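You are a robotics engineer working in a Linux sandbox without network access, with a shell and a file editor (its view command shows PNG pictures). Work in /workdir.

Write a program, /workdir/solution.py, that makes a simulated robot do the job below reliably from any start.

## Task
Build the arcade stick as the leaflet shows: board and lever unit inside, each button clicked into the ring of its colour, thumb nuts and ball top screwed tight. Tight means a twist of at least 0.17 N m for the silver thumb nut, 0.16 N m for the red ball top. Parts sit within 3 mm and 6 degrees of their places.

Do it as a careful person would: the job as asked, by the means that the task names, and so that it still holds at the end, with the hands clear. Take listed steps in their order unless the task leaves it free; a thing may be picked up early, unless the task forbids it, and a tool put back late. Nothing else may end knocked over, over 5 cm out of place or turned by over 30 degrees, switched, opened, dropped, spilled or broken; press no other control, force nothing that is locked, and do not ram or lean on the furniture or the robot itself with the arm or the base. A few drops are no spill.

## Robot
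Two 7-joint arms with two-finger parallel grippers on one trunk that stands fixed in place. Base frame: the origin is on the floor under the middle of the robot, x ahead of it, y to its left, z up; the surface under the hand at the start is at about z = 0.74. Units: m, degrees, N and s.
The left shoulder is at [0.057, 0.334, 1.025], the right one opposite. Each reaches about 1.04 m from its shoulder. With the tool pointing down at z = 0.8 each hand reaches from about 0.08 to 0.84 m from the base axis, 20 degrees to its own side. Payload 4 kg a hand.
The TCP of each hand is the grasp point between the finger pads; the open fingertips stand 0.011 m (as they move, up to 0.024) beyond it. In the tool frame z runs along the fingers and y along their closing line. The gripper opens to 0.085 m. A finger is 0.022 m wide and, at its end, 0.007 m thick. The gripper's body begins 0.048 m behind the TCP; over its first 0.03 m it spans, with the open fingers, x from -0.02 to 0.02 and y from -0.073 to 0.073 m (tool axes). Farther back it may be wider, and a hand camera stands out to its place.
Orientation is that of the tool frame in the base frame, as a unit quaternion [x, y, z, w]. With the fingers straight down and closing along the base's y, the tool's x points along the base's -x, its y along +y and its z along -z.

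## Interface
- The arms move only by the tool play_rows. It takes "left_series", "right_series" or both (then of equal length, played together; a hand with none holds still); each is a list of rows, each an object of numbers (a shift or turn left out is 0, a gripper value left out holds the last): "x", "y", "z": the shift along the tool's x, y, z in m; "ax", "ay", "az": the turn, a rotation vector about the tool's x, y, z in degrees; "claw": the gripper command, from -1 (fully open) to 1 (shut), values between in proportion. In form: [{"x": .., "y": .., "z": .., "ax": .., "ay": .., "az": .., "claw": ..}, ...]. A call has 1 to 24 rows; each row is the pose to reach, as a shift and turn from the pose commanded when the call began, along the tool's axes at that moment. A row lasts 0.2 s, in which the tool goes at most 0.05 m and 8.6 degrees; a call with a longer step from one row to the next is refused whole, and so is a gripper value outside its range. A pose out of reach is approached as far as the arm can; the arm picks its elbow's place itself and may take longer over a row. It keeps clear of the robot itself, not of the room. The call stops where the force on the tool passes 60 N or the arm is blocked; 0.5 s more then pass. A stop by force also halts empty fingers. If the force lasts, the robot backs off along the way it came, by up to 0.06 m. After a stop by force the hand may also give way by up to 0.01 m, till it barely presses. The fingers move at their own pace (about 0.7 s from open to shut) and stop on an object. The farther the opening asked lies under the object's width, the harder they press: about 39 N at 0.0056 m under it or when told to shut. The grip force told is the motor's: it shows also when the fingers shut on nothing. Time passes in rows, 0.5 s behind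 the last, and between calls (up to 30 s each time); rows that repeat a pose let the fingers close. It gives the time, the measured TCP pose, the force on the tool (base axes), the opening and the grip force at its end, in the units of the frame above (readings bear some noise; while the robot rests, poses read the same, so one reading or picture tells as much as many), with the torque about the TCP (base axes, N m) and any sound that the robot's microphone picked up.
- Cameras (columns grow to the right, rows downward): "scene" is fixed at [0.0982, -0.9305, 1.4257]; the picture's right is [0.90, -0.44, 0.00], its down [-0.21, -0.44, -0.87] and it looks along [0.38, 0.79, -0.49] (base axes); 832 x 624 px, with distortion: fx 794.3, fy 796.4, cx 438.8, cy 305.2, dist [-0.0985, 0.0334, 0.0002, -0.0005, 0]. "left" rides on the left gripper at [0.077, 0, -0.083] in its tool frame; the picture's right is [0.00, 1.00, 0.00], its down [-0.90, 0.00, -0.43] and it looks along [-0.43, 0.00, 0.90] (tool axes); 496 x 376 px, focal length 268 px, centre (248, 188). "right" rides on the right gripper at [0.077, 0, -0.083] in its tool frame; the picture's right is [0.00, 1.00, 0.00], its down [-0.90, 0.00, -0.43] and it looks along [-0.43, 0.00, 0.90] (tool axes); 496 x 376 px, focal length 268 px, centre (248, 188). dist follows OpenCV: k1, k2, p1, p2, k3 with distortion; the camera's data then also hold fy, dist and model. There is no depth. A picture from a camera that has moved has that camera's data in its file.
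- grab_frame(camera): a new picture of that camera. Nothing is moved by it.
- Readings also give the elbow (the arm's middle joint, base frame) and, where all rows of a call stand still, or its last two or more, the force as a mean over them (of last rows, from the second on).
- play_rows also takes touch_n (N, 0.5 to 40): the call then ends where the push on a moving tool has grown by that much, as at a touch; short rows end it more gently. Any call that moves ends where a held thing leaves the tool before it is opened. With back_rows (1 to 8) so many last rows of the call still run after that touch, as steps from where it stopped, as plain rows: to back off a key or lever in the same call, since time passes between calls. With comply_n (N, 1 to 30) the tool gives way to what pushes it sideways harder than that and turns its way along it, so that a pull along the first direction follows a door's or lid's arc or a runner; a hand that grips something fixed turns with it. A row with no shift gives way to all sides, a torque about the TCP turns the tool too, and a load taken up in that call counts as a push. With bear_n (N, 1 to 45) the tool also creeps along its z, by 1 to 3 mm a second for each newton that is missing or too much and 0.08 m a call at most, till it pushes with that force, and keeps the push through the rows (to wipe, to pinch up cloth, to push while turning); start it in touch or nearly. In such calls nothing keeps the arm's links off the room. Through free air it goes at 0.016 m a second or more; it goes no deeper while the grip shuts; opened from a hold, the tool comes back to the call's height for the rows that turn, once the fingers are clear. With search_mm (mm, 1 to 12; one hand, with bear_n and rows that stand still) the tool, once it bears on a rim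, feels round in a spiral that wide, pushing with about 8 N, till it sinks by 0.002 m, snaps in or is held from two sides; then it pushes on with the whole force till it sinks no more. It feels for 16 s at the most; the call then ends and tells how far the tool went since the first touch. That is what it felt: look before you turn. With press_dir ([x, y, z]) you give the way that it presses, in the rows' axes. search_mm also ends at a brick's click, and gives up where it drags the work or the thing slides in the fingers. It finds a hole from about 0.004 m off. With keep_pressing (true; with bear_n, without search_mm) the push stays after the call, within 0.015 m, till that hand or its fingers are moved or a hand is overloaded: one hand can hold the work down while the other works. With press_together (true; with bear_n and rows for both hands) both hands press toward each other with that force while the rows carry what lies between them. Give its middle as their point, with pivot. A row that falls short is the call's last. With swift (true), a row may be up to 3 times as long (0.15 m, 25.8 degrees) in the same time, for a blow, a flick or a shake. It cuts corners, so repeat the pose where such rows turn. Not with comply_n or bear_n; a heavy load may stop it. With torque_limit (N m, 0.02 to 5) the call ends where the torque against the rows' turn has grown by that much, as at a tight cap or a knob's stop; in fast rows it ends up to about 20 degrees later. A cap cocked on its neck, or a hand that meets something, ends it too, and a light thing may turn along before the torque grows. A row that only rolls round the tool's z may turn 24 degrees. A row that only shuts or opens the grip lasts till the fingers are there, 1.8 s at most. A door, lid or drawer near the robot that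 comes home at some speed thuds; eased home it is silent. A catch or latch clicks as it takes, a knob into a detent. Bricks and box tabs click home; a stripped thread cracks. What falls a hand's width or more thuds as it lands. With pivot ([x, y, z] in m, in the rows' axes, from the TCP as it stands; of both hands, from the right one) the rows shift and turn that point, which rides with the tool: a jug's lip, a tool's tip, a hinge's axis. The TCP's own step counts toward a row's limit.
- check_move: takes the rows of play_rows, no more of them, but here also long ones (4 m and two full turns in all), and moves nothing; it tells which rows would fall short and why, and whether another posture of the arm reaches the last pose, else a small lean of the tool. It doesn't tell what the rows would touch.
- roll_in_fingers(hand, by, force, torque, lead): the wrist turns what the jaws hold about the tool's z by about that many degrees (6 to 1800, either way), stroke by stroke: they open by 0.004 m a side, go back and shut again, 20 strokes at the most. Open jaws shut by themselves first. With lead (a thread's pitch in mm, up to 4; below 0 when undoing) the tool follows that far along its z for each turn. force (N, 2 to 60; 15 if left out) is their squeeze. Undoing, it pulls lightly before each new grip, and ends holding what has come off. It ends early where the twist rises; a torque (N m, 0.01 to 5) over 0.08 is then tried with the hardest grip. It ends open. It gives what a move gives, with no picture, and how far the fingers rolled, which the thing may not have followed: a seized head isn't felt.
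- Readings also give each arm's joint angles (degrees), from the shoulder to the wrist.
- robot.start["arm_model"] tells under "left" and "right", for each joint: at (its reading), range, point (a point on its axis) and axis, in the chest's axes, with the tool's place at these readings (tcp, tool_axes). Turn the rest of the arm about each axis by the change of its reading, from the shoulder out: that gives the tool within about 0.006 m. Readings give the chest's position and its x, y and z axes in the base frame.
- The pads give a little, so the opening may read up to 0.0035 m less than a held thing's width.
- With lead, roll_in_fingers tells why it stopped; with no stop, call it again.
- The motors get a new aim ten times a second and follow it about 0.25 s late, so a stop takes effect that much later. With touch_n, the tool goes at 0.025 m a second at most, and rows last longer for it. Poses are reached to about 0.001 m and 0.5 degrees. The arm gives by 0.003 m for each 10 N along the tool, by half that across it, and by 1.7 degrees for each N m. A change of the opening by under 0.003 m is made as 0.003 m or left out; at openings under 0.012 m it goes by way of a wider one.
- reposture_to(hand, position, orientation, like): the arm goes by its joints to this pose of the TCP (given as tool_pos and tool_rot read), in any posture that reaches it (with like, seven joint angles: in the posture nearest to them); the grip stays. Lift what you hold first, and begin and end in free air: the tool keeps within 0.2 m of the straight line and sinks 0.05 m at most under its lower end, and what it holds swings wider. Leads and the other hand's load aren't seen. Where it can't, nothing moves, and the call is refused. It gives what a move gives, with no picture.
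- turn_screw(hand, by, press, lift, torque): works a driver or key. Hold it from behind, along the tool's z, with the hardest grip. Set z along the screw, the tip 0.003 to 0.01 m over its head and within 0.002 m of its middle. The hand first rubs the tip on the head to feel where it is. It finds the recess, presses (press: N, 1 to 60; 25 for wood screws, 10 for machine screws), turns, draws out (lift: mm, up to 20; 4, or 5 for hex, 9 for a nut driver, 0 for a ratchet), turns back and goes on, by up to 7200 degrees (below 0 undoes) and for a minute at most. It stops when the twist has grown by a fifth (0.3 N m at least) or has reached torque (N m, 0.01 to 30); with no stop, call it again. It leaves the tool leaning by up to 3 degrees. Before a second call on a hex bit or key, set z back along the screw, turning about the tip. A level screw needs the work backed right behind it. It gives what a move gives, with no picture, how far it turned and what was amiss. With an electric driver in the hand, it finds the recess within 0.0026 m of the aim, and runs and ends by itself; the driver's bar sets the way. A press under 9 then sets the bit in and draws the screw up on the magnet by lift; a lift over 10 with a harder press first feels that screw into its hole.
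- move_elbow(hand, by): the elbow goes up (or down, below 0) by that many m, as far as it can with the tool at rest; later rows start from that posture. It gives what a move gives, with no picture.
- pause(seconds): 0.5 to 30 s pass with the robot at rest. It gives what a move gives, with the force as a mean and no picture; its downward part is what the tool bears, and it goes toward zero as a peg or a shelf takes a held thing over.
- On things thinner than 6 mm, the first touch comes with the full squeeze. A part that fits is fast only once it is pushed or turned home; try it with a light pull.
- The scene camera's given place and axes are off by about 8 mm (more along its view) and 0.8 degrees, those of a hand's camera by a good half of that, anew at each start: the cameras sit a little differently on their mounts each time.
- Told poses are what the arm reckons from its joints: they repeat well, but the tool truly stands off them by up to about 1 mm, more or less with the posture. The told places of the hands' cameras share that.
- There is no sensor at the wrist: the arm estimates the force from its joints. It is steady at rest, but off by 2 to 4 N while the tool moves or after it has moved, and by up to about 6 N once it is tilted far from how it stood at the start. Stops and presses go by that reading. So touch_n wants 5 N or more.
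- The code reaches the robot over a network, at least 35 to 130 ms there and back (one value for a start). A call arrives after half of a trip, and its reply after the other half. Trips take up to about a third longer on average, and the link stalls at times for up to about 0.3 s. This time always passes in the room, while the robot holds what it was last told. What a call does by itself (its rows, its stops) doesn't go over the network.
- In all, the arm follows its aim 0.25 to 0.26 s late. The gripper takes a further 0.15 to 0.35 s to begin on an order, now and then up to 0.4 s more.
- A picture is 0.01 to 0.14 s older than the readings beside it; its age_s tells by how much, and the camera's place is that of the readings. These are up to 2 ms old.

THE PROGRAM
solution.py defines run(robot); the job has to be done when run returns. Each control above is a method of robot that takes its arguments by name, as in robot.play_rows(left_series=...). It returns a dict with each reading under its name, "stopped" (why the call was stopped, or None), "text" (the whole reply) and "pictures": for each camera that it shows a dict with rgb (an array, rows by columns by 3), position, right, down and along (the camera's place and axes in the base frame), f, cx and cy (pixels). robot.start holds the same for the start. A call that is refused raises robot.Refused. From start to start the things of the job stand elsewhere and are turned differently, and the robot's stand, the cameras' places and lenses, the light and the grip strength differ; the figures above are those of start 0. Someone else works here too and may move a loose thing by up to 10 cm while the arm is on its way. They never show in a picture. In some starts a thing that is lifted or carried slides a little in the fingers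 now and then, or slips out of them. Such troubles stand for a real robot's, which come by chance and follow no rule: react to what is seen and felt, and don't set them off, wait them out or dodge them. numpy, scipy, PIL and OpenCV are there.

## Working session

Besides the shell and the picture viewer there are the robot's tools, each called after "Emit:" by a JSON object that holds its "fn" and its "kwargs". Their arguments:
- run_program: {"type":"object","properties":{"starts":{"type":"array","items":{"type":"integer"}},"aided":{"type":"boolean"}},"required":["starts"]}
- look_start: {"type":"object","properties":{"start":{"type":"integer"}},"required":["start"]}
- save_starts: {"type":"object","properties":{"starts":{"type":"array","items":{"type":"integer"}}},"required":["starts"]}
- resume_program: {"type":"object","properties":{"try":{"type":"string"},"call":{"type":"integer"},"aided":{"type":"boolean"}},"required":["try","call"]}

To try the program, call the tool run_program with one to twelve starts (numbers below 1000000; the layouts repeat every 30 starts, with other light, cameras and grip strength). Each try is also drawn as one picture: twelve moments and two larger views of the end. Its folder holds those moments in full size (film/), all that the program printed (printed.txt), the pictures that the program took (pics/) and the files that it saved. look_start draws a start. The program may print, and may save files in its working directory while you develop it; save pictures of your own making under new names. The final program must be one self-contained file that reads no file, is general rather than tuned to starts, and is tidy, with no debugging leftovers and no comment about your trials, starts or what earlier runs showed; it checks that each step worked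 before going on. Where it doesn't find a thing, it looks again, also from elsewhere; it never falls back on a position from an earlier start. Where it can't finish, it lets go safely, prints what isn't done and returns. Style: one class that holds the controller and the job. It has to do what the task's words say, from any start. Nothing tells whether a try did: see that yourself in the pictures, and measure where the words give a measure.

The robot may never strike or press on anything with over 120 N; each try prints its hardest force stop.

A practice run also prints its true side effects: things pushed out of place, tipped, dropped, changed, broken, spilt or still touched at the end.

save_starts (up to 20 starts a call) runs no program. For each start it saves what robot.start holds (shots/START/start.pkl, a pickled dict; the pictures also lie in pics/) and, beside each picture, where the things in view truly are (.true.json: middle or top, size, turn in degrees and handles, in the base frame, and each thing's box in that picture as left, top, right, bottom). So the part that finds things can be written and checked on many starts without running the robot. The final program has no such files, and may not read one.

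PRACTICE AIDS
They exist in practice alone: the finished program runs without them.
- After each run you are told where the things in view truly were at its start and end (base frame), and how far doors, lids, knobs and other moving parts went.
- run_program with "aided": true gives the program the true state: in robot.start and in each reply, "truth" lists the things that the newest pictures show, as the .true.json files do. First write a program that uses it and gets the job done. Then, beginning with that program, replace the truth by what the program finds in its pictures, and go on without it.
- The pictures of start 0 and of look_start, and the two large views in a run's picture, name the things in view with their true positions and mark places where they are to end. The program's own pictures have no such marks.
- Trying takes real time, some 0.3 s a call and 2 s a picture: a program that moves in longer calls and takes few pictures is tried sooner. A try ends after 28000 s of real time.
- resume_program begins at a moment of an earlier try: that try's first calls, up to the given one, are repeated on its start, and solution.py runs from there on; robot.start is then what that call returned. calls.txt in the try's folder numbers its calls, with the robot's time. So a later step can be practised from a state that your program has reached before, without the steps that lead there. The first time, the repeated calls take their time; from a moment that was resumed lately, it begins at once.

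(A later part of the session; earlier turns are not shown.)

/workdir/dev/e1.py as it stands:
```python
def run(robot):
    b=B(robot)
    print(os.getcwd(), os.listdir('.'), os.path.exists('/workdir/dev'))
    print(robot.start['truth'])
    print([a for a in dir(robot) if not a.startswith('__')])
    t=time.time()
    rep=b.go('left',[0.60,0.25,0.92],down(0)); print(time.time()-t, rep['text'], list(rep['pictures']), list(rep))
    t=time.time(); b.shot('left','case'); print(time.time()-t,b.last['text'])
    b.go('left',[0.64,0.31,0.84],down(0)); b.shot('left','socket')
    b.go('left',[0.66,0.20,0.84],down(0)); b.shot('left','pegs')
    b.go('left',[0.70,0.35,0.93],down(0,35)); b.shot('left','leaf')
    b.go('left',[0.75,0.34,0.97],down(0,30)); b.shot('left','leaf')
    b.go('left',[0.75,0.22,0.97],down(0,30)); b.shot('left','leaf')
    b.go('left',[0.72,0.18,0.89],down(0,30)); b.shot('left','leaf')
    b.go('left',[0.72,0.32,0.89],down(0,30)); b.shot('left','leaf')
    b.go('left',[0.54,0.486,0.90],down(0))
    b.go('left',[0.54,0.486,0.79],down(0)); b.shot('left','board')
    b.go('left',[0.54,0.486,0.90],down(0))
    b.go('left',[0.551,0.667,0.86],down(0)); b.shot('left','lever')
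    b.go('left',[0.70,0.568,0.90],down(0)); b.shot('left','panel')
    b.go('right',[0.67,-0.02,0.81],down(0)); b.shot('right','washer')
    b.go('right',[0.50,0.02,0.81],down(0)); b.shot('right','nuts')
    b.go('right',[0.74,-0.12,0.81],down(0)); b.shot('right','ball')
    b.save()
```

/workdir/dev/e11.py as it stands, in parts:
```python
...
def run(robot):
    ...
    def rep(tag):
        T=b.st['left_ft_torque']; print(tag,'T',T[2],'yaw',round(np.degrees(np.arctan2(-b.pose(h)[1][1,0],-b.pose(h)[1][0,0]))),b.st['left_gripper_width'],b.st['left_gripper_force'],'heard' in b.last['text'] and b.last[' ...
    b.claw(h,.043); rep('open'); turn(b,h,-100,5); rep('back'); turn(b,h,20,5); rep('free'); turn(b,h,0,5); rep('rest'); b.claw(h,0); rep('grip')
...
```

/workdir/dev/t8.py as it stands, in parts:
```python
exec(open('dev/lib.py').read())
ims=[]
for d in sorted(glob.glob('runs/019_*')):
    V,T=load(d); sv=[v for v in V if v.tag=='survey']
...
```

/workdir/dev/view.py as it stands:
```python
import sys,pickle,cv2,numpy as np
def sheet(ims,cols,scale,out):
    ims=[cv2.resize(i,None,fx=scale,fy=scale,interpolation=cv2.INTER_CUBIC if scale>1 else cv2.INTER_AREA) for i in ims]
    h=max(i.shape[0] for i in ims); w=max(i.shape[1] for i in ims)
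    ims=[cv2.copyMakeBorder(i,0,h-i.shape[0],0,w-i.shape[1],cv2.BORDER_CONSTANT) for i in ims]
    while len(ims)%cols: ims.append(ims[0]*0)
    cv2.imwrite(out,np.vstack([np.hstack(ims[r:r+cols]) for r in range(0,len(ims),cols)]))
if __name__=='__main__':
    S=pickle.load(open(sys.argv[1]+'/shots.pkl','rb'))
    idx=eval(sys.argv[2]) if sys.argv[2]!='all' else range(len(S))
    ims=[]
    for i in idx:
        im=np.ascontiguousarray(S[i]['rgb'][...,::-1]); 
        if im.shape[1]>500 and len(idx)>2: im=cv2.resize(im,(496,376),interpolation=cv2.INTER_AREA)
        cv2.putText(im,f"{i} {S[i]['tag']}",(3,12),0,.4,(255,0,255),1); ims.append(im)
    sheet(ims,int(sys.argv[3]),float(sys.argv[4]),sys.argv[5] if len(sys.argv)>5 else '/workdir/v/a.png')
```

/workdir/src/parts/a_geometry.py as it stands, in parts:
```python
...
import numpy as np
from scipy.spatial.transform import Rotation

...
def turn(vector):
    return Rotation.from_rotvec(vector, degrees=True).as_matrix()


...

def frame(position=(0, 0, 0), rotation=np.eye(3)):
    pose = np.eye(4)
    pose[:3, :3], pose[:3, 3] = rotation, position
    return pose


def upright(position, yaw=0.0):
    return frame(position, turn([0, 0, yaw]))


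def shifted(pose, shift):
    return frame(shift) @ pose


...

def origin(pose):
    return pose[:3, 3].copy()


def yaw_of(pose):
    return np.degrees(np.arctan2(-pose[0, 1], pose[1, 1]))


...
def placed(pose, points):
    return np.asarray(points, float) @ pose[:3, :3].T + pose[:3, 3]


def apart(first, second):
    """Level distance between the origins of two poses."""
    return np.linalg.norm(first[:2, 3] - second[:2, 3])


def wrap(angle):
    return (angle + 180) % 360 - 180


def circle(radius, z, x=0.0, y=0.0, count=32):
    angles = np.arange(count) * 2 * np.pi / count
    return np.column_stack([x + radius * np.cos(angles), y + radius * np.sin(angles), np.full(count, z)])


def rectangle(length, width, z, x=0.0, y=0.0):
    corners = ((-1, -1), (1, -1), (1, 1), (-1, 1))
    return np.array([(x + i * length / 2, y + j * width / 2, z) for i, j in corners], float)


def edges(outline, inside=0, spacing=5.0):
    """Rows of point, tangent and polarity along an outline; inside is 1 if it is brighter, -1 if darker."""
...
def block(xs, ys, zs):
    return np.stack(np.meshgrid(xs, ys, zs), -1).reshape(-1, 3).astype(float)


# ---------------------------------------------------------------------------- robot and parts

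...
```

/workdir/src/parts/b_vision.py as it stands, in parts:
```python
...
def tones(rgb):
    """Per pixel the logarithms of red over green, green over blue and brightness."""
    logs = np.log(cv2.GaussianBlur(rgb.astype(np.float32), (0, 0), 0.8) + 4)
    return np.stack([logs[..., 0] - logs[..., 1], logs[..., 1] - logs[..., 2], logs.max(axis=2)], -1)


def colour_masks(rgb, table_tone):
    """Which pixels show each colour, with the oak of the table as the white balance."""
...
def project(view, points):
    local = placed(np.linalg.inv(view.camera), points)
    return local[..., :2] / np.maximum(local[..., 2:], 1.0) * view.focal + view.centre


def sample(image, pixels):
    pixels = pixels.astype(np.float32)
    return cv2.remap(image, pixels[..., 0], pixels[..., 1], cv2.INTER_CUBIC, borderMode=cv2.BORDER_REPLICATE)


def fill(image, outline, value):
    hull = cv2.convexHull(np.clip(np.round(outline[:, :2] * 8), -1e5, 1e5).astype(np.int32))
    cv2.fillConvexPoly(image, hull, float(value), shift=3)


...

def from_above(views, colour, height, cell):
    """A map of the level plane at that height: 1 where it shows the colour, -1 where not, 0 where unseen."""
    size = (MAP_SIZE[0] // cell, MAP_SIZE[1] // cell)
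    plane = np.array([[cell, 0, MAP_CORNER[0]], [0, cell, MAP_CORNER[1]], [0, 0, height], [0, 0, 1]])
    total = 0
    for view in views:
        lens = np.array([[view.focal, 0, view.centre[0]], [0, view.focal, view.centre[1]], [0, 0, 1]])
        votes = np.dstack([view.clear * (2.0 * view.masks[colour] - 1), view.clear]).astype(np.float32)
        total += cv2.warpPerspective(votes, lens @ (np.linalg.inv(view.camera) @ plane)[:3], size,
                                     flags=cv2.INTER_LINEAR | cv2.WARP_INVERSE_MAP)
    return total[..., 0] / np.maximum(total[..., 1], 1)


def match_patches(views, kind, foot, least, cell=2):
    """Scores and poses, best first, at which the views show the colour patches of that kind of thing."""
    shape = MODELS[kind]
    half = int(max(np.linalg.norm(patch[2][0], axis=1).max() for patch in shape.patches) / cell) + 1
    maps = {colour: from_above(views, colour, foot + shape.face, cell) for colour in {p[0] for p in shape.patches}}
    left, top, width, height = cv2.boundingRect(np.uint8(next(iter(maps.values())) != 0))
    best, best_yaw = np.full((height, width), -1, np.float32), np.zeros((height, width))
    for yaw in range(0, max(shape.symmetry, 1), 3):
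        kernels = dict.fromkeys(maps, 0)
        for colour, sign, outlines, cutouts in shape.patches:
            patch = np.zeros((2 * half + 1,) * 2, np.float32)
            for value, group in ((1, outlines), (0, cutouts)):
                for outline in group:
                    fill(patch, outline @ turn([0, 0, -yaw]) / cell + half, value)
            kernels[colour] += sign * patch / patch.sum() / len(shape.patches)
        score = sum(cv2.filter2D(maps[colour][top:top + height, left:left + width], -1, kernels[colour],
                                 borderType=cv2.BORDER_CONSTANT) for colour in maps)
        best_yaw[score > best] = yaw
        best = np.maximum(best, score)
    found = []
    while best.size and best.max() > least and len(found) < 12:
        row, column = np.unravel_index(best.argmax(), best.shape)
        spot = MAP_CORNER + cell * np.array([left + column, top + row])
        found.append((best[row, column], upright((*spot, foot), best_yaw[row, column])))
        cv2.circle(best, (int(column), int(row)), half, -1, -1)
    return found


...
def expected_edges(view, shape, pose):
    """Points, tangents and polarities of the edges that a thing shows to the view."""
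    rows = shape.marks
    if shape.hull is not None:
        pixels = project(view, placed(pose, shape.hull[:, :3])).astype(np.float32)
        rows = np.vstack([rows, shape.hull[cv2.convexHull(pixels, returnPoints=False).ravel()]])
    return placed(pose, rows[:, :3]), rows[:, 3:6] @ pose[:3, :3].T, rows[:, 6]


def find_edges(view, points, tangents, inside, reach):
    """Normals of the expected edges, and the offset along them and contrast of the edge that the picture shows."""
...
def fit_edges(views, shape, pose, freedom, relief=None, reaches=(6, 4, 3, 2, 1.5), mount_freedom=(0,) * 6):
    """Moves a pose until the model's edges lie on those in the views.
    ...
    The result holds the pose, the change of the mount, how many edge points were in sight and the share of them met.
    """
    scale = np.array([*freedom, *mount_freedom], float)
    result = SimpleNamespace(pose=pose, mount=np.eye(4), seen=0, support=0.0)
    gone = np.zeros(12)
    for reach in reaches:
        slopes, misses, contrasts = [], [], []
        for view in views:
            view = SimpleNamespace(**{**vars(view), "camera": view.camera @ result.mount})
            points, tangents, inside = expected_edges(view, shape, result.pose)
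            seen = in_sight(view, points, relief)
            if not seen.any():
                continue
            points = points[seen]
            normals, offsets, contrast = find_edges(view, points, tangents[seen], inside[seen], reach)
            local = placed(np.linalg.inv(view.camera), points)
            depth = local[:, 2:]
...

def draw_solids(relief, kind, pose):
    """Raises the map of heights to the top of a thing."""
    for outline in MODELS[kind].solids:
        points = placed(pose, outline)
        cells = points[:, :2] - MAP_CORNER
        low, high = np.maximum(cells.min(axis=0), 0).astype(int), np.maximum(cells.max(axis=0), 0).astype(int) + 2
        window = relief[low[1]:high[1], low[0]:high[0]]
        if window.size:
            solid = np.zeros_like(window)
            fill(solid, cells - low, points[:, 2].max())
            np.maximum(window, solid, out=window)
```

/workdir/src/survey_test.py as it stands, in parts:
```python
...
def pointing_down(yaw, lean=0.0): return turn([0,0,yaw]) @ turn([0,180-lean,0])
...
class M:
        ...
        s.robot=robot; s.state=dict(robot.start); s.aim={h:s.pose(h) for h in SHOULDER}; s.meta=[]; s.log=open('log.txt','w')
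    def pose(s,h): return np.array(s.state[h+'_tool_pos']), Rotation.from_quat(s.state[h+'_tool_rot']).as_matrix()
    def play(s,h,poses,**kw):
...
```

```bash
cd /workdir && cp src/parts/a_geometry.py dev/old_a.py && cp src/parts/b_vision.py dev/old_b.py && python - <<'E'
s=open('src/parts/a_geometry.py').read()
s=s[:s.index('# ---------------------------------------------------------------------------- robot and parts')]
s=s.replace('''def origin(pose):''','''def pointing_down(position, yaw, lean=0.0):
    """A pose of the tool; lean lifts the side that carries the camera."""
    return frame(position, turn([0, 0, yaw]) @ turn([0, 180 + lean, 0]))


def origin(pose):''')
s=s.replace('from scipy.spatial','from numpy.linalg import inv, norm\nfrom scipy.spatial').replace('np.linalg.norm','norm')
s+='''def changed(record, **changes):
    return SimpleNamespace(**{**vars(record), **changes})


# ---------------------------------------------------------------------------- the robot

SHOULDER = {"left": frame((60, 330, 1025)), "right": frame((60, -330, 1025))}
PARKED = {"left": pointing_down((490, 720, 970), 120), "right": pointing_down((440, -440, 970), -140)}
SURVEY = {"left": [pointing_down((x, y, 970), yaw) for x, y, yaw in
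                   ((490, 720, 120), (570, 560, 90), (570, 400, 90), (570, 240, 90), (570, 80, 90))],
          "right": [pointing_down((x, y, 970), -90) for x, y in ((620, 20), (640, -130), (620, -280))]}
EASY_REACH, FULL_REACH, WRIST_TO_TCP, FULL_OPENING = 700.0, 730.0, 310.0, 85.0
MARGIN = 12


def stretch(hand, tool):
    """Distance from the shoulder to the wrist."""
    return norm(placed(tool, (0, 0, -WRIST_TO_TCP)) - origin(SHOULDER[hand]))


def within_reach(hand, tool):
    """The pose, drawn level toward the shoulder as far as it is out of reach."""
    inward = (origin(SHOULDER[hand]) - origin(tool)) * (1, 1, 0)
    while stretch(hand, tool) > FULL_REACH:
        tool = shifted(tool, inward / norm(inward))
    return tool


def winding(hand, tool):
    """How far the wrist is rolled from its middle, where the camera is on the side away from the shoulder."""
    x, y, _ = origin(tool) - origin(SHOULDER[hand])
    return wrap(yaw_of(tool) - np.degrees(np.arctan2(y, x)) - 180)


def tip_reach(opening):
    """How far the fingertips stand beyond the TCP."""
    return np.sqrt(58.0 ** 2 - (opening / 2 - 5) ** 2) - 33.7


def finger_faces(opening):
    """The lower faces of the stepped fingers in the tool frame."""
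    return [rectangle(width, thickness, tip_reach(opening) - back, y=side * (opening + thickness) / 2)
            for side in (-1, 1) for width, thickness, back in ((22, 8, 0), (22, 18, 15), (40, 34, 38))]


def hand_faces(opening):
    return finger_faces(opening) + [rectangle(40, 100, -48), rectangle(84, 100, -78), rectangle(64, 48, -66, 72)]


def surroundings(faces):
    """Points on and around level rectangular faces, and how far beside its face each lies."""
    points, gaps = [], []
    for face in faces:
        low, high = face.min(axis=0), face.max(axis=0)
        points.append(block(*(np.arange(low[k] - MARGIN, high[k] + MARGIN + 1, 2) for k in (0, 1)), [low[2]]))
        gaps.append(norm(points[-1] - np.clip(points[-1], low, high), axis=1))
    return np.vstack(points), np.concatenate(gaps)


# ---------------------------------------------------------------------------- the things

TABLE = 740.0
MAP_CORNER, MAP_SIZE = np.array([150.0, -650.0]), (950, 1700)
CASE_RIM, PANEL_TOP, REST_HEIGHT = 51.6, 5.0, 22.0
STUDS = [(-123, 78), (123, 78), (123, -78), (-123, -78)]
PEGS = [(7, 24), (7, 4), (89, 14)]
SHAFT = (-78, -8)
RINGS = [("white", -8, 68), ("white", 31, 68),
         ("red", -8, 6), ("yellow", 31, 20), ("green", 70, 20), ("blue", 109, 16),
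         ("red", -8, -33), ("yellow", 31, -19), ("green", 70, -19), ("blue", 109, -23)]

# Each step names the part, the thing that it goes on and its place on that thing.
LEAFLET = ([("board", "case", (48, 14, 15)), ("lever", "case", (*SHAFT, 10.3)), ("panel", "case", (0, 0, CASE_RIM))]
           + [("nut", "panel", (*stud, PANEL_TOP + 0.4)) for stud in STUDS]
           + [(f"{colour} button", "panel", (x, y, PANEL_TOP - 20)) for colour, x, y in RINGS]
           + [("cover", "panel", (*SHAFT, 0)), ("washer", "cover", (0, 0, PANEL_TOP)), ("ball", "cover", (0, 0, 27.4))])


def grip(width, height, depth, x=0.0, y=0.0, yaw=0.0):
    """Where the pads hold a part, and by what depth the fingertips pass that point."""
    return SimpleNamespace(width=width, point=(x, y, height), depth=depth, yaw=yaw)


def model(solids, **details):
    """A thing in its own frame, whose origin is under its middle.

    Shape: solids are outlines filled downward; loose, it stands foot above the table.
    Looks: marks are edges seen from above and hull holds the edges that may form its silhouette. At the height
    face it shows patches, each a colour, a sign, outlines and cut-outs. They repeat after the turn symmetry.
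    Handling: grips are in order of preference, and lean is the most that the hand may lean to fit it. It meets its
    place at entry over the seat, is eased in with a sway that wide, and is let go or screwed from release.
    """
    plain = {"foot": 0, "marks": np.zeros((0, 7)), "hull": None, "symmetry": 0, "lean": 0, "sway": 1.2, "pitch": 0}
    return SimpleNamespace(**{"solids": solids, **plain, **details})


def round_model(colour, profile, marks=(), cutouts=(), **details):
    radius = max(r for r, _ in profile)
    around = [circle(radius + 8, 0)], [circle(radius + 3, 0)]
    patches = 2 * [(colour, 1, [circle(0.85 * radius, 0)], cutouts)] + [(colour, -1, *around), ("table", 1, *around)]
    solids = [circle(r, z) for r, z in profile]
    return model(solids, radius=radius, patches=patches, hull=np.vstack([edges(outline) for outline in solids]),
                 marks=np.vstack([np.zeros((0, 7)), *marks]), **details)


def button_model(colour, rim):
    profile = [(rim - 4.3, 0), (rim - 2, 3.3), (rim, 20.5), (rim, 23), (rim - 4, 28.3), (5, 30)]
    return round_model(colour, profile, [edges(circle(rim - 4, 28.3))], face=21,
                       grips=[grip(2 * rim, 22, 6)], lean=20, entry=20, release=11, sway=0)


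def pads_model(opening):
    """The outline of the two finger pads as the hand's own camera sees it, in the tool frame."""
    half, tip = opening / 2, tip_reach(opening)
    lines = np.array([[(-10.7, half, tip - 6), (-10.7, half, tip - 28)], [(6, half, tip), (-6, half, tip)],
                      [(10.45, half + 1, tip - 0.85), (10.45, half + 4, tip - 0.85)]])
    rows = [[*point, *(end - start) / norm(end - start), -side]
            for side in (-1, 1) for start, end in lines * (1, side, 1) for point in np.linspace(start, end, 10)]
    return model([], marks=np.array(rows))


MODELS = {
    "case": model(
        [rectangle(280, 10, CASE_RIM, y=y) for y in (-90, 90)] + [rectangle(10, 190, CASE_RIM, x) for x in (-135, 135)]
        + [rectangle(280, 190, 10), rectangle(60, 60, 16, *SHAFT)] + [circle(2.5, 68, *stud) for stud in STUDS]
        + [rectangle(26, 26, CASE_RIM, *stud) for stud in STUDS],
        marks=np.vstack([edges(rectangle(280, 190, CASE_RIM)), edges(rectangle(260, 170, CASE_RIM), -1)]
                        + [edges(circle(5, 15, *peg), 1) for peg in PEGS]),
        face=CASE_RIM, symmetry=180,
        patches=[("wood", 1, [rectangle(280, 190, 0)], [rectangle(260, 170, 0)]),
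                 ("wood", -1, [rectangle(304, 214, 0)], [rectangle(284, 194, 0)]),
                 ("table", -1, [rectangle(240, 150, 0)], [])]),
    "panel": model(
        [rectangle(280, 190, PANEL_TOP)], foot=REST_HEIGHT,
        marks=np.vstack([edges(circle((12 if colour == "white" else 15) + out, PANEL_TOP, x, y), inside)
                         for colour, x, y in RINGS for out, inside in ((4, 1), (0, -1))]
                        + [edges(circle(35.6 + 0.9 * inside, PANEL_TOP, *SHAFT, 48), inside) for inside in (1, -1)]),
        hull=np.vstack([edges(rectangle(280, 190, z), -1) for z in (0, PANEL_TOP)]),
        face=PANEL_TOP, symmetry=360,
        patches=[(colour, 1, [circle(20, 0, x, y)], [circle(14, 0, x, y)]) for colour, x, y in RINGS[2:]]
        + [("purple", 1, [rectangle(280, 190, 0)], [rectangle(160, 95, 0, 50, -5)]),
           ("purple", -1, [rectangle(304, 214, 0)], [rectangle(284, 194, 0)])] * 2,
        grips=[grip(9, 2.5, 11.5, -8, -13.5, 180)], entry=16.4, release=1.5),
    "board": model(
        [rectangle(96, 45, 1.6)] + [rectangle(62, 8, 10.6, 1.2, y) for y in (-18.5, 18.5)],
        marks=np.vstack([edges(rectangle(96, 45, 1.6), 0, 3)]
                        + [edges(rectangle(62, 8, 10.6, 1.2, y), 0, 3) for y in (-18.5, 18.5)]
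                        + [edges(circle(2.2, 1.6, x - 48, y - 14, 12), 1) for x, y in PEGS]),
        face=5.0, symmetry=360,
        patches=[("green", 1, [rectangle(96, 45, 0)], [rectangle(64, 10, 0, 1.2, 18.5)]),
                 ("green", -1, [rectangle(112, 61, 0)], [rectangle(100, 49, 0)])] * 2
        + [("pale", 1, [rectangle(62, 8, 0, 1.2, 18.5)], [])],
        grips=[grip(45, 6, 4, yaw=yaw) for yaw in (0, 180)]
        + [grip(8, 7, 3.5, y=y, yaw=yaw) for y in (-18.5, 18.5) for yaw in (0, 180)], entry=8, release=1),
    "lever": model(
        [rectangle(54, 84, 41.2), circle(4.5, 69), circle(3, 80)],
        marks=np.vstack([edges(rectangle(54, 84, 41.2), 0, 3)]
                        + [edges(circle(2.8, 41.2, x, y, 12), -1) for x in (-19, 19) for y in (-19, 19)]),
        face=41.2, symmetry=180,
        patches=[("pale", 1, [rectangle(52, 82, 0)], []),
                 ("pale", -1, [rectangle(78, 108, 0)], [rectangle(58, 88, 0)])],
        grips=[grip(54, 36, 8, yaw=yaw) for yaw in (90, 270)], entry=5.7, release=0.7),
    **{f"{colour} button": button_model(colour, 16.5) for colour in ("red", "yellow", "green", "blue")},
    "white button": button_model("pale", 13.6),
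    "nut": round_model("pale", [(12.5, 4), (12.5, 12.7)],
                       [edges(circle(12.5, 12.7)), edges(circle(2.6, 12.7, count=16), -1)], face=12.7,
                       grips=[grip(25, 8.5, 4.5)], entry=11, release=4.5, pitch=0.8),
    "cover": round_model("dark", [(7, 0), (7, 28.6)], face=14, grips=[grip(14, 22, 6)], lean=20, entry=38.4, release=2),
    "washer": round_model("dark", [(19, 0), (19, 2)], cutouts=[circle(9, 0)], foot=13, face=2,
                          grips=[grip(38, 1, 3.5)], lean=35, entry=23.5, release=5),
    "ball": round_model("red", [(17.1 * np.cos(angle), 15.9 + 17.1 * np.sin(angle))
                                for angle in np.radians(np.arange(-60, 81, 10))], face=16,
                        grips=[grip(34.5, 16, 10)], entry=11, release=5, pitch=1.0),
    "spool": model([circle(20, 5), circle(10, 13), circle(6, 19)]),
    "rest": model([rectangle(14, 104, REST_HEIGHT, x) for x in (-70, 70)] + [rectangle(140, 14, 8)]),
    "leaflet": model([rectangle(10, 440, 1.45 * (x + 5), x) for x in range(5, 200, 10)], face=0, symmetry=360,
                     patches=[("table", -1, [rectangle(40, 400, 0, 24)], []), ("pale", 1, [rectangle(12, 400, 0, 8)], []),
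                              ("table", 1, [rectangle(16, 400, 0, -12)], []),
                              ("table", 1, [rectangle(30, 30, 0, 10, y) for y in (-245, 245)], [])]),
}
ROUND = [kind for kind, shape in MODELS.items() if hasattr(shape, "radius")]


def thing(kind, pose, quality=0.0):
    return SimpleNamespace(kind=kind, shape=MODELS[kind], pose=pose, quality=quality, fitted=kind == "case")


def relief_of(things):
    """A map of the heights of the table with these things on it, one cell a millimetre."""
    relief = np.full(MAP_SIZE[::-1], TABLE, np.float32)
    outlines = [placed(each.pose, outline) for each in things for outline in each.shape.solids]
    for outline in sorted(outlines, key=lambda outline: outline[:, 2].max()):
        fill(relief, outline[:, :2] - MAP_CORNER, outline[:, 2].max())
    return relief
'''
open('src/parts/a_geometry.py','w').write(s)

v=open('src/parts/b_vision.py').read().replace('np.linalg.norm','norm').replace('np.linalg.inv','inv')
v=v[:v.index('def draw_solids')]
v=v.replace('''        rows = np.vstack([rows, shape.hull[cv2.convexHull(pixels, returnPoints=False).ravel()]])
''','''        outline = cv2.convexHull(pixels)
        rows = np.vstack([rows, shape.hull[[cv2.pointPolygonTest(outline, pixel, True) < 0.01 for pixel in pixels]]])
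''').replace('''SimpleNamespace(**{**vars(view), "camera": view.camera @ result.mount})''','changed(view, camera=view.camera @ result.mount)')
v=v.replace('''def from_above(''','''def without(view, things):
    """The view with these things blanked out."""
    clear = view.clear.copy()
    for each in things:
        for outline in each.shape.solids:
            fill(clear, project(view, placed(each.pose, np.vstack([outline, outline * (1, 1, 0)]))), 0)
    return changed(view, clear=cv2.erode(clear, np.ones((5, 5), np.uint8)))


def from_above(''')
v=v.replace('def match_patches(views, kind, foot, least, cell=2):','def match_patches(views, shape, foot, least, cell=2):').replace('''of that kind of thing."""
    shape = MODELS[kind]
''','''of a thing."""
''')
v+='''def find_large(views, kind, foot):
    """The best fit of a large thing standing at that height, or None."""
    shape, fits = MODELS[kind], []
    for _, pose in match_patches(views, shape, foot, 0.25)[:4]:
        for yaw in (0, 180):
            start = pose @ upright((0, 0, 0), yaw)
            fits.append(fit_edges(views, shape, start, (5, 5, 0, 0, 0, 3), relief_of([thing(kind, start)])))
    return max((fit for fit in fits if fit.seen > 80 and fit.support > 0.55), key=lambda fit: fit.support, default=None)


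def looks_like(view, kind, pose):
    """Tells parts of one colour and size apart: a nut has a dark bore, and a ball lacks the edge of a button's cap."""
    if kind in ("nut", "white button"):
        bore, top = (sample(view.image, project(view, placed(pose, circle(r, 12.7)))[None]).mean(axis=2) for r in (1, 7))
        return (bore.min() < 0.8 * np.median(top)) == (kind == "nut")
    if kind in ("ball", "red button"):
        cap = MODELS["red button"].marks
        contrast = find_edges(view, placed(pose, cap[:, :3]), cap[:, 3:6], cap[:, 6], 1.5)[2]
        return (np.percentile(contrast, 25) < 10) == (kind == "ball")
    return True


def find_round(view):
    """The round parts that the view shows standing on the table, best first."""
    candidates = []
    for kind in ROUND:
        shape = MODELS[kind]
        for score, pose in match_patches([view], shape, TABLE + shape.foot, 0.35):
            away = (origin(pose) - origin(view.camera)) * (1, 1, 0) / apart(pose, view.camera)
            fit = max((fit_edges([view], shape, shifted(pose, step * away), (4, 4, 0, 0, 0, 0)) for step in (0, -6, 6)),
                      key=lambda fit: fit.support)
            whole = fit.seen > 0.7 * len(expected_edges(view, shape, fit.pose)[0])
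            if whole and fit.support > (0.8 if kind == "cover" else 0.6) and looks_like(view, kind, fit.pose):
                candidates.append(thing(kind, fit.pose, score + fit.support))
    found = []
    for part in sorted(candidates, key=lambda part: -part.quality):
        if not any(overlap(part, other) for other in found):
            found.append(part)
    return found


def overlap(part, other):
    return apart(part.pose, other.pose) < part.shape.radius + other.shape.radius - 3
'''
open('src/parts/b_vision.py','w').write(v)
E
cat > dev/lib.py <<'E'
import sys,glob,pickle,time; sys.path.insert(0,'/workdir/dev')
import view as VW
exec(open('/workdir/src/parts/a_geometry.py').read()+open('/workdir/src/parts/b_vision.py').read())
np.set_printoptions(linewidth=200,suppress=True,precision=2)
def mkview(s,mount=np.eye(4)):
    h=s['cam']; R=Rotation.from_matrix(np.array([s['right'],s['down'],s['along']]).T).as_matrix(); told=frame(1000*np.array(s['position']),R)
    v=SimpleNamespace(rgb=s['rgb'],image=cv2.GaussianBlur(s['rgb'].astype(np.float32),(0,0),.7),told=told,camera=told@mount,focal=s['f'],centre=np.array([s['cx'],s['cy']])-.5,tag=s['tag'],hand=h,
       tool=frame(1000*np.array(s['st'][h+'_tool_pos']),Rotation.from_quat(s['st'][h+'_tool_rot']).as_matrix()),opening=1000*s['st'][h+'_gripper_width'])
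    v.clear=np.zeros(s['rgb'].shape[:2],np.uint8); v.clear[1:333,1:-1]=1
    for f in finger_faces(v.opening): fill(v.clear,project(v,placed(v.tool,np.vstack([f,f-(0,0,30)]))),0)
    v.clear=cv2.erode(v.clear,np.ones((7,7),np.uint8))
    return v
def tone(vs):
    F=np.concatenate([tones(v.rgb)[v.rgb.max(2)<250] for v in vs]); m=(F[:,0]+F[:,1]>.25)&(F[:,0]+F[:,1]<.9)&(F[:,2]>4.6); return np.median(F[m],0)
def truths(S):
    T={}
    for s in S:
        for t in s['st']['truth']: T[(t['name'],*t['centre'])]=t
    return list(T.values())
def draw(v,items,sc=2):
    im=cv2.resize(v.rgb[...,::-1],None,fx=sc,fy=sc,interpolation=cv2.INTER_CUBIC)
    for shape,pose in items:
        sh=MODELS[shape] if isinstance(shape,str) else shape; P=expected_edges(v,sh,pose)[0]
        if not len(P): P=placed(pose,np.vstack([edges(o)[:,:3] for o in sh.solids]))
        for u in project(v,P):
            if abs(u).max()<2000: cv2.circle(im,(int(round((u[0]+.5)*sc-.5)),int(round((u[1]+.5)*sc-.5))),1 if sc>1.5 else 0,(255,255,0),-1)
    return im
def load(d):
    S=pickle.load(open(d+'/shots.pkl','rb')); V=[]
    for h in('left','right'):
        sv=[mkview(s) for s in S if s['cam']==h and s['tag']=='survey']; v=sv[0]; tn=tone(sv)
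        v.image=np.minimum(np.max([x.image for x in sv],0),127); v.clear[:]=1
        r=fit_edges([v],pads_model(v.opening),v.tool,(0,)*6,mount_freedom=(5,5,8,0,0,0),reaches=(24,20,16,10,6,4,3,2,2))
        for s in S:
            if s['cam']==h: v=mkview(s,r.mount); v.masks=colour_masks(v.rgb,tn); V.append(v)
    return V,truths(S)
E
cat > dev/t9.py <<'E'
exec(open('dev/lib.py').read())
import collections
ims=[]
for d in sorted(glob.glob('runs/019_*')):
    V,T=load(d); L=[v for v in V if v.hand=='left']; sv=[v for v in L if v.tag=='survey']; t0=time.time()
    p=find_large(sv,'panel',TABLE+22); line=f'{d[-2:]} panel {p.support:.2f}'
    r=fit_edges(L,MODELS['panel'],p.pose,(5,5,0,0,0,2),reaches=(8,6,4,3,2,1.5),mount_freedom=(2,2,2,1,1,1)); line+=f' BA {r.support:.2f}'
    for v in L: v.camera=v.camera@r.mount
    th=[thing('panel',r.pose)]
    for k in('case','board','lever'):
        f=find_large([without(v,th) for v in L],k,TABLE)
        if f:
            t=[t for t in T if k in t['name']][0]; th.append(thing(k,f.pose)); line+=f" {k} {f.support:.2f} {norm(f.pose[:2,3]-1000*np.array(t['centre'][:2])):.1f} {wrap(yaw_of(f.pose)-t['yaw']):.1f}"
        else: line+=f' NO {k}'
    W=[without(v,th) for v in V if v.tag=='survey']
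    M=[(s,p) for s,p in match_patches(W,MODELS['leaflet'],TABLE,.3,5) if abs(yaw_of(p))<45]; line+=' leaf '+' '.join(f'{s:.2f}' for s,p in M)
    th.append(thing('leaflet',M[0][1])); t1=time.time()
    ims.append(draw(sv[-1],[('leaflet',M[0][1])],1)); ims.append(draw([v for v in V if v.hand=='right'][0],[('leaflet',M[0][1])],1))
    R=[]
    for v in W:
        for q in find_round(without(v,th)):
            o=[x for x in R if overlap(x,q)]
            if not o: R.append(q)
            elif o[0].kind!=q.kind: line+=f' [{o[0].kind} {o[0].quality:.2f}/{q.kind} {q.quality:.2f}]'
    c=collections.Counter(x.kind for x in R); c.subtract(k for k,_,_ in LEAFLET[3:])
    print(line,{k:n for k,n in c.items() if n},f'{t1-t0:.0f} {time.time()-t1:.0f}')
VW.sheet(ims[:6],3,1,'v/a.png')
E
python dev/t9.py
```

```text
31 panel 0.97 BA 0.98 case 0.94 0.3 -0.0 board 0.91 0.2 -0.2 lever 0.90 0.5 179.6 leaf 0.91 0.44 [red button 1.45/ball 1.99] {'red button': 1, 'ball': -1} 9 2
32 panel 0.94 BA 0.97 NO case board 0.87 0.1 0.0 lever 0.97 0.4 -179.6 leaf 0.91 0.43 0.39 [red button 1.49/ball 1.99] [red button 1.49/ball 2.00] {'red button': 1, 'ball': -1} 10 3
33 panel 0.82 BA 0.96 case 0.90 0.9 0.0 NO board lever 0.90 0.5 -0.3 leaf 0.86 0.39 {'cover': 1} 10 3
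34 panel 0.95 BA 0.96 case 0.94 0.6 0.5 board 0.94 0.9 -0.4 lever 0.96 0.5 -179.8 leaf 0.93 0.36 [red button 1.44/ball 1.98] [red button 1.44/ball 2.00] {'nut': -1, 'red button': 1, 'ball': -1} 9 2
35 panel 0.88 BA 0.96 case 0.88 0.5 0.3 board 0.83 0.4 0.6 lever 0.95 0.7 -0.1 leaf 0.78 0.34 0.33 {} 9 2
38 panel 0.69 BA 0.97 NO case board 0.96 0.8 -0.4 lever 0.99 0.5 -0.3 leaf 0.93 0.39 {} 10 3
41 panel 0.71 BA 0.97 case 0.95 0.8 0.2 board 0.96 0.7 0.5 lever 0.98 0.1 0.1 leaf 0.96 0.33 {} 9 3
44 panel 0.67 BA 0.95 case 0.91 0.2 0.0 board 0.88 0.6 0.2 lever 0.94 0.5 180.0 leaf 0.89 0.37 {'cover': -1} 9 3
48 panel 0.93 BA 0.97 case 0.87 0.4 -0.4 board 0.95 0.2 0.2 lever 0.99 1.3 179.9 leaf 0.95 0.40 {} 9 3
52 panel 0.95 BA 0.97 case 0.89 0.4 0.1 board 0.95 0.2 0.6 lever 0.93 0.7 179.7 leaf 0.76 {} 9 3
54 panel 0.83 BA 0.97 case 0.93 0.8 -0.1 board 0.90 1.0 -0.4 lever 0.87 1.1 179.7 leaf 0.80 0.41 [red button 1.45/ball 1.85] [red button 1.45/ball 1.94] {'red button': 1, 'ball': -1} 10 3
56 panel 0.65 BA 0.99 case 0.89 0.6 -0.1 board 0.91 0.2 0.3 lever 0.99 0.6 179.9 leaf 0.88 {} 10 3
```

View /workdir/v/a.png

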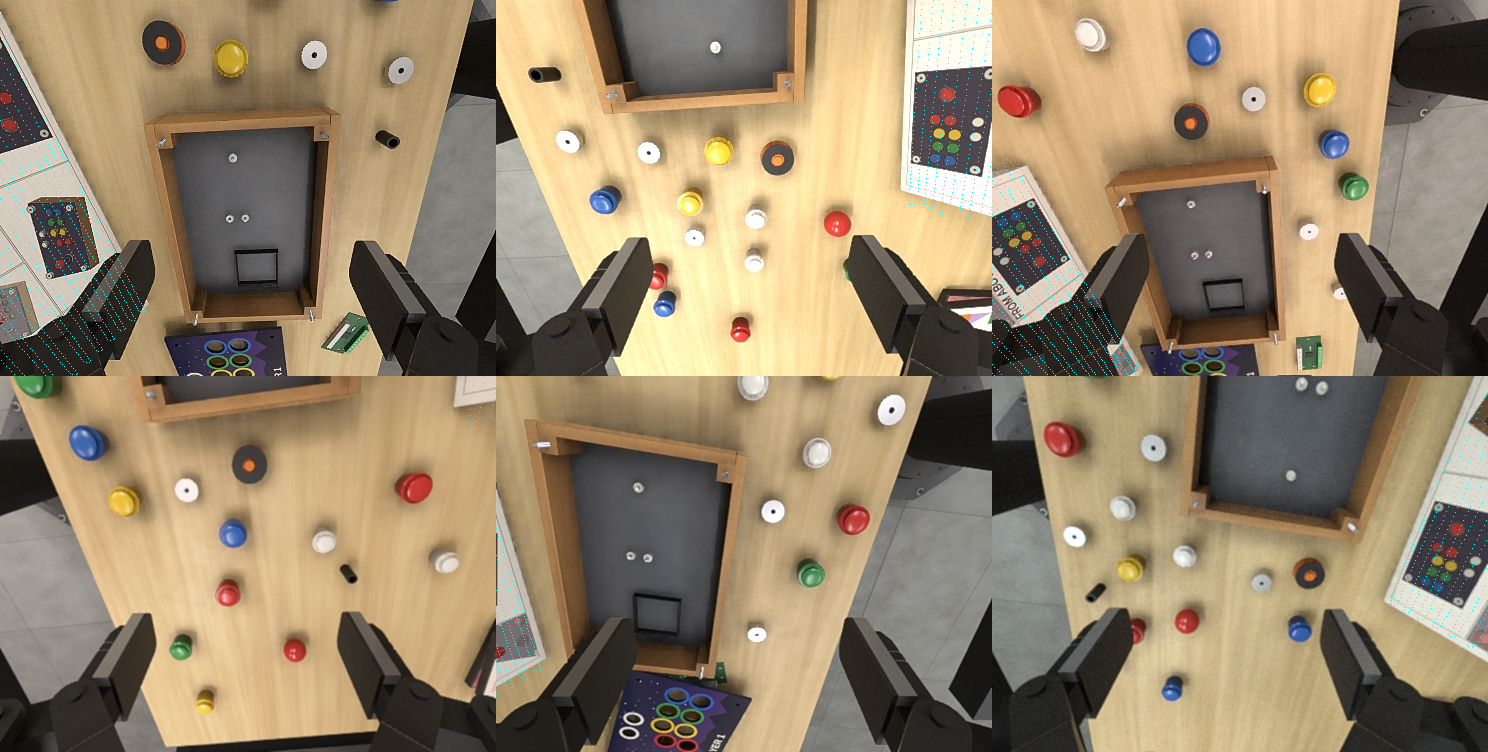

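```bash
cd /workdir && cat > dev/t10.py <<'E'
exec(open('dev/lib.py').read())
ims=[]
for n in(32,38,33,44):
    V,T=load(f'runs/019_start{n}'); L=[v for v in V if v.hand=='left']; sv=[v for v in L if v.tag=='survey']
    p=find_large(sv,'panel',TABLE+22)
    r=fit_edges(L,MODELS['panel'],p.pose,(5,5,0,0,0,2),reaches=(8,6,4,3,2,1.5),mount_freedom=(2,2,2,1,1,1))
    for v in L: v.camera=v.camera@r.mount
    th=[thing('panel',r.pose)]; W=[without(v,th) for v in L]; t=[t for t in T if 'case' in t['name']][0]
    if n in(32,38):
        print(n,t['centre'],t['yaw'],[(round(s,2),origin(p),yaw_of(p)) for s,p in match_patches(W,MODELS['case'],TABLE,.1)[:3]])
        ims.append(np.dstack([(from_above(W,c,TABLE+51,4)+1)*127 for c in('table','table','wood')]).astype(np.uint8)[::-1])
    else:
        th.append(thing('case',upright((*1000*np.array(t['centre'][:2]),TABLE),t['yaw']))); print(n,[t['centre'] for t in T if 'cover' in t['name']])
        for v in V:
            if v.tag!='survey': continue
            v=without(v,th)
            for s,p in match_patches([v],MODELS['cover'],TABLE,.3):
                f=fit_edges([v],MODELS['cover'],p,(4,4,0,0,0,0))
                if f.support>.6:
                    print('  ',round(s,2),origin(f.pose),round(f.support,2),f.seen)
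                    c=((project(v,placed(f.pose,[0,0,14]))+.5)*3).astype(int)+160
                    ims.append(cv2.copyMakeBorder(draw(v,[('cover',f.pose)],3),160,160,160,160,0)[c[1]-70:c[1]+70,c[0]-70:c[0]+70].copy())
VW.sheet(ims[:7],7,.9,'v/a.png')
E
python dev/t10.py
```

```text
32 [0.607, 0.258, 0.774] -84.0 [(np.float32(0.7), array([610., 242., 740.]), np.float64(96.00000000000001)), (np.float32(0.27), array([328., 286., 740.]), np.float64(96.00000000000001)), (np.float32(0.24), array([606., 428., 740.]), np.float64(87.0))]
38 [0.649, 0.235, 0.774] -89.0 [(np.float32(0.71), array([648., 224., 740.]), np.float64(89.99999999999999)), (np.float32(0.31), array([352., 550., 740.]), np.float64(87.0)), (np.float32(0.28), array([340., 288., 740.]), np.float64(87.0))]
33 [[0.435, -0.091, 0.754]]
   0.58 [602.46 691.63 740.  ] 0.74 34
   0.5 [639.13 699.24 740.  ] 0.65 20
   0.35 [624.35 692.05 740.  ] 0.62 34
   0.36 [629.05 339.41 740.  ] 0.72 18
   0.35 [602.18 362.65 740.  ] 0.69 16
   0.45 [603.66 347.36 740.  ] 0.69 16
   0.74 [437.38 -90.33 740.  ] 0.91 35
   0.56 [438.2  -90.04 740.  ] 1.0 35
   0.5 [ 921.55 -308.39  740.  ] 0.71 34
   0.46 [ 925.09 -334.73  740.  ] 0.81 16
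   0.35 [853.74 -14.68 740.  ] 0.68 28
   0.48 [ 919.22 -334.39  740.  ] 0.76 17
44 [[0.522, -0.342, 0.754]]
   0.48 [404.51 521.86 740.  ] 0.65 17
   0.62 [503.94 530.69 740.  ] 0.63 35
   0.41 [479.35 531.48 740.  ] 0.85 34
   0.41 [466.65 532.89 740.  ] 0.74 34
   0.33 [627.9  320.01 740.  ] 1.0 1
   0.47 [ 503.35 -276.43  740.  ] 0.89 19
   0.33 [ 617.45 -328.35  740.  ] 0.65 34
   0.74 [ 523.34 -343.    740.  ] 0.65 34
   0.41 [ 790.87 -596.77  740.  ] 0.71 17
```

View /workdir/v/a.png

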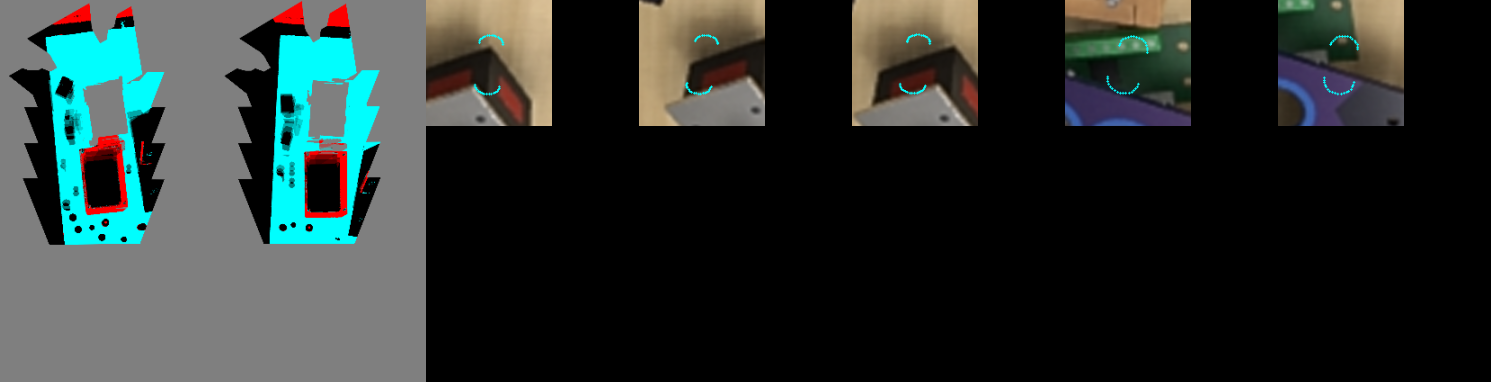

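```bash
cd /workdir && python - <<'E'
s=open('src/parts/a_geometry.py').read()
s=s.replace('''Looks: marks are edges seen from above and hull holds the edges that may form its silhouette. At the height
    face it shows patches, each a colour, a sign, outlines and cut-outs. They repeat after the turn symmetry.''','''Looks: marks are edges seen from above; the points of hull span its silhouette, whose polarity is inside.
    At the height face it shows patches (colour, sign, outlines, cut-outs), which repeat after the turn symmetry.''')
s=s.replace('''    plain = {"foot": 0, "marks": np.zeros((0, 7)), "hull": None, "symmetry": 0, "lean": 0, "sway": 1.2, "pitch": 0}
    return SimpleNamespace(**{"solids": solids, **plain, **details})''','''    return changed(SimpleNamespace(solids=solids, foot=0, marks=np.zeros((0, 7)), hull=None, inside=0, symmetry=0,
                                   lean=0, sway=1.2, pitch=0), **details)''')
s=s.replace('''hull=np.vstack([edges(outline) for outline in solids]),
''','''hull=np.vstack(solids), inside=-(colour == "dark"),
''')
s=s.replace('''        hull=np.vstack([edges(rectangle(280, 190, z), -1) for z in (0, PANEL_TOP)]),
        face=PANEL_TOP,''','''        hull=block((-140, 140), (-95, 95), (0, PANEL_TOP)), inside=-1, face=PANEL_TOP,''')
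open('src/parts/a_geometry.py','w').write(s)
v=open('src/parts/b_vision.py').read()
a=v.index('        pixels = project(view, placed(pose, shape.hull'); b=v.index('    return placed(pose, rows[:, :3])')
v=v[:a]+'''        corners = cv2.convexHull(np.float32(project(view, placed(pose, shape.hull))), clockwise=True, returnPoints=False)
        rows = np.vstack([rows, edges(shape.hull[corners.ravel()], shape.inside, 3)])
'''+v[b:]
a=v.index('    for _, pose in match_patches(views, shape, foot, 0.25)'); b=v.index('    return max((fit for fit in fits if')
v=v[:a]+'''    matches = match_patches(views, shape, foot, 0.25)
    for pose in [pose for score, pose in matches[:4] if score > 0.6 * matches[0][0]]:
        for start in [pose @ upright((step, 0, 0), yaw) for step in (0, -11, 11) for yaw in (0, 180)]:
            fits.append(fit_edges(views, shape, start, (5, 5, 0, 0, 0, 3), relief_of([thing(kind, start)])))
'''+v[b:]
v=v.replace('''            if whole and fit.support > (0.8 if kind == "cover" else 0.6) and looks_like(view, kind, fit.pose):
                candidates.append(thing(kind, fit.pose, score + fit.support))''','''            quality = score + fit.support - (0 if looks_like(view, kind, fit.pose) else 0.3)
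            if whole and fit.support > 0.65 and quality > 1.25:
                candidates.append(thing(kind, fit.pose, quality))''')
open('src/parts/b_vision.py','w').write(v)
E
sed -i "s/print(line,{k:n/print(line,'minq %.2f'%min(x.quality for x in R),{k:n/" dev/t9.py; python dev/t9.py
```

```text
31 panel 0.97 BA 0.97 case 0.94 0.3 -0.0 board 0.92 0.2 -0.2 lever 0.90 0.5 179.6 leaf 0.91 0.44 minq 1.51 {} 11 3
32 panel 0.94 BA 0.96 case 0.93 0.8 0.3 board 0.86 0.1 0.0 lever 0.97 0.4 -179.6 leaf 0.91 0.43 0.39 [red button 1.88/ball 1.70] minq 1.51 {} 11 4
33 panel 0.82 BA 0.94 case 0.91 0.9 0.0 NO board lever 0.90 0.5 -0.3 leaf 0.86 0.39 minq 1.66 {} 11 4
34 panel 0.95 BA 0.96 case 0.94 0.7 0.5 board 0.94 0.9 -0.4 lever 0.97 0.6 -179.9 leaf 0.93 0.36 [red button 1.47/ball 1.98] [red button 1.47/ball 2.00] minq 1.47 {'nut': -1, 'red button': 1, 'ball': -1} 12 4
35 panel 0.89 BA 0.96 case 0.88 0.5 0.3 board 0.83 0.4 0.6 lever 0.95 0.7 -0.1 leaf 0.78 0.34 0.33 minq 1.46 {} 12 4
38 panel 0.69 BA 0.97 case 0.95 0.4 -0.4 board 0.96 0.8 -0.4 lever 0.98 0.5 -0.3 leaf 0.93 0.39 minq 1.53 {} 10 4
41 panel 0.71 BA 0.96 case 0.95 0.8 0.2 board 0.96 0.7 0.5 lever 0.98 0.1 0.1 leaf 0.96 0.33 minq 1.34 {} 11 4
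44 panel 0.66 BA 0.94 case 0.91 0.2 0.0 board 0.89 0.6 0.3 lever 0.94 0.5 -180.0 leaf 0.89 0.37 minq 1.51 {} 11 4
48 panel 0.93 BA 0.96 case 0.87 0.4 -0.4 board 0.94 0.2 0.2 lever 0.98 1.4 179.8 leaf 0.95 0.40 minq 1.47 {} 12 3
52 panel 0.95 BA 0.96 case 0.89 0.5 0.1 board 0.94 0.1 0.6 lever 0.93 0.7 179.6 leaf 0.76 minq 1.48 {} 12 5
54 panel 0.81 BA 0.97 case 0.93 0.8 -0.1 board 0.91 1.0 -0.4 lever 0.87 1.1 179.6 leaf 0.80 0.41 [red button 1.46/ball 1.85] [red button 1.46/ball 1.94] minq 1.46 {'red button': 1, 'ball': -1} 12 3
56 panel 0.66 BA 0.98 case 0.89 0.6 -0.1 board 0.91 0.2 0.3 lever 0.99 0.6 179.9 leaf 0.88 minq 1.59 {} 12 4
```

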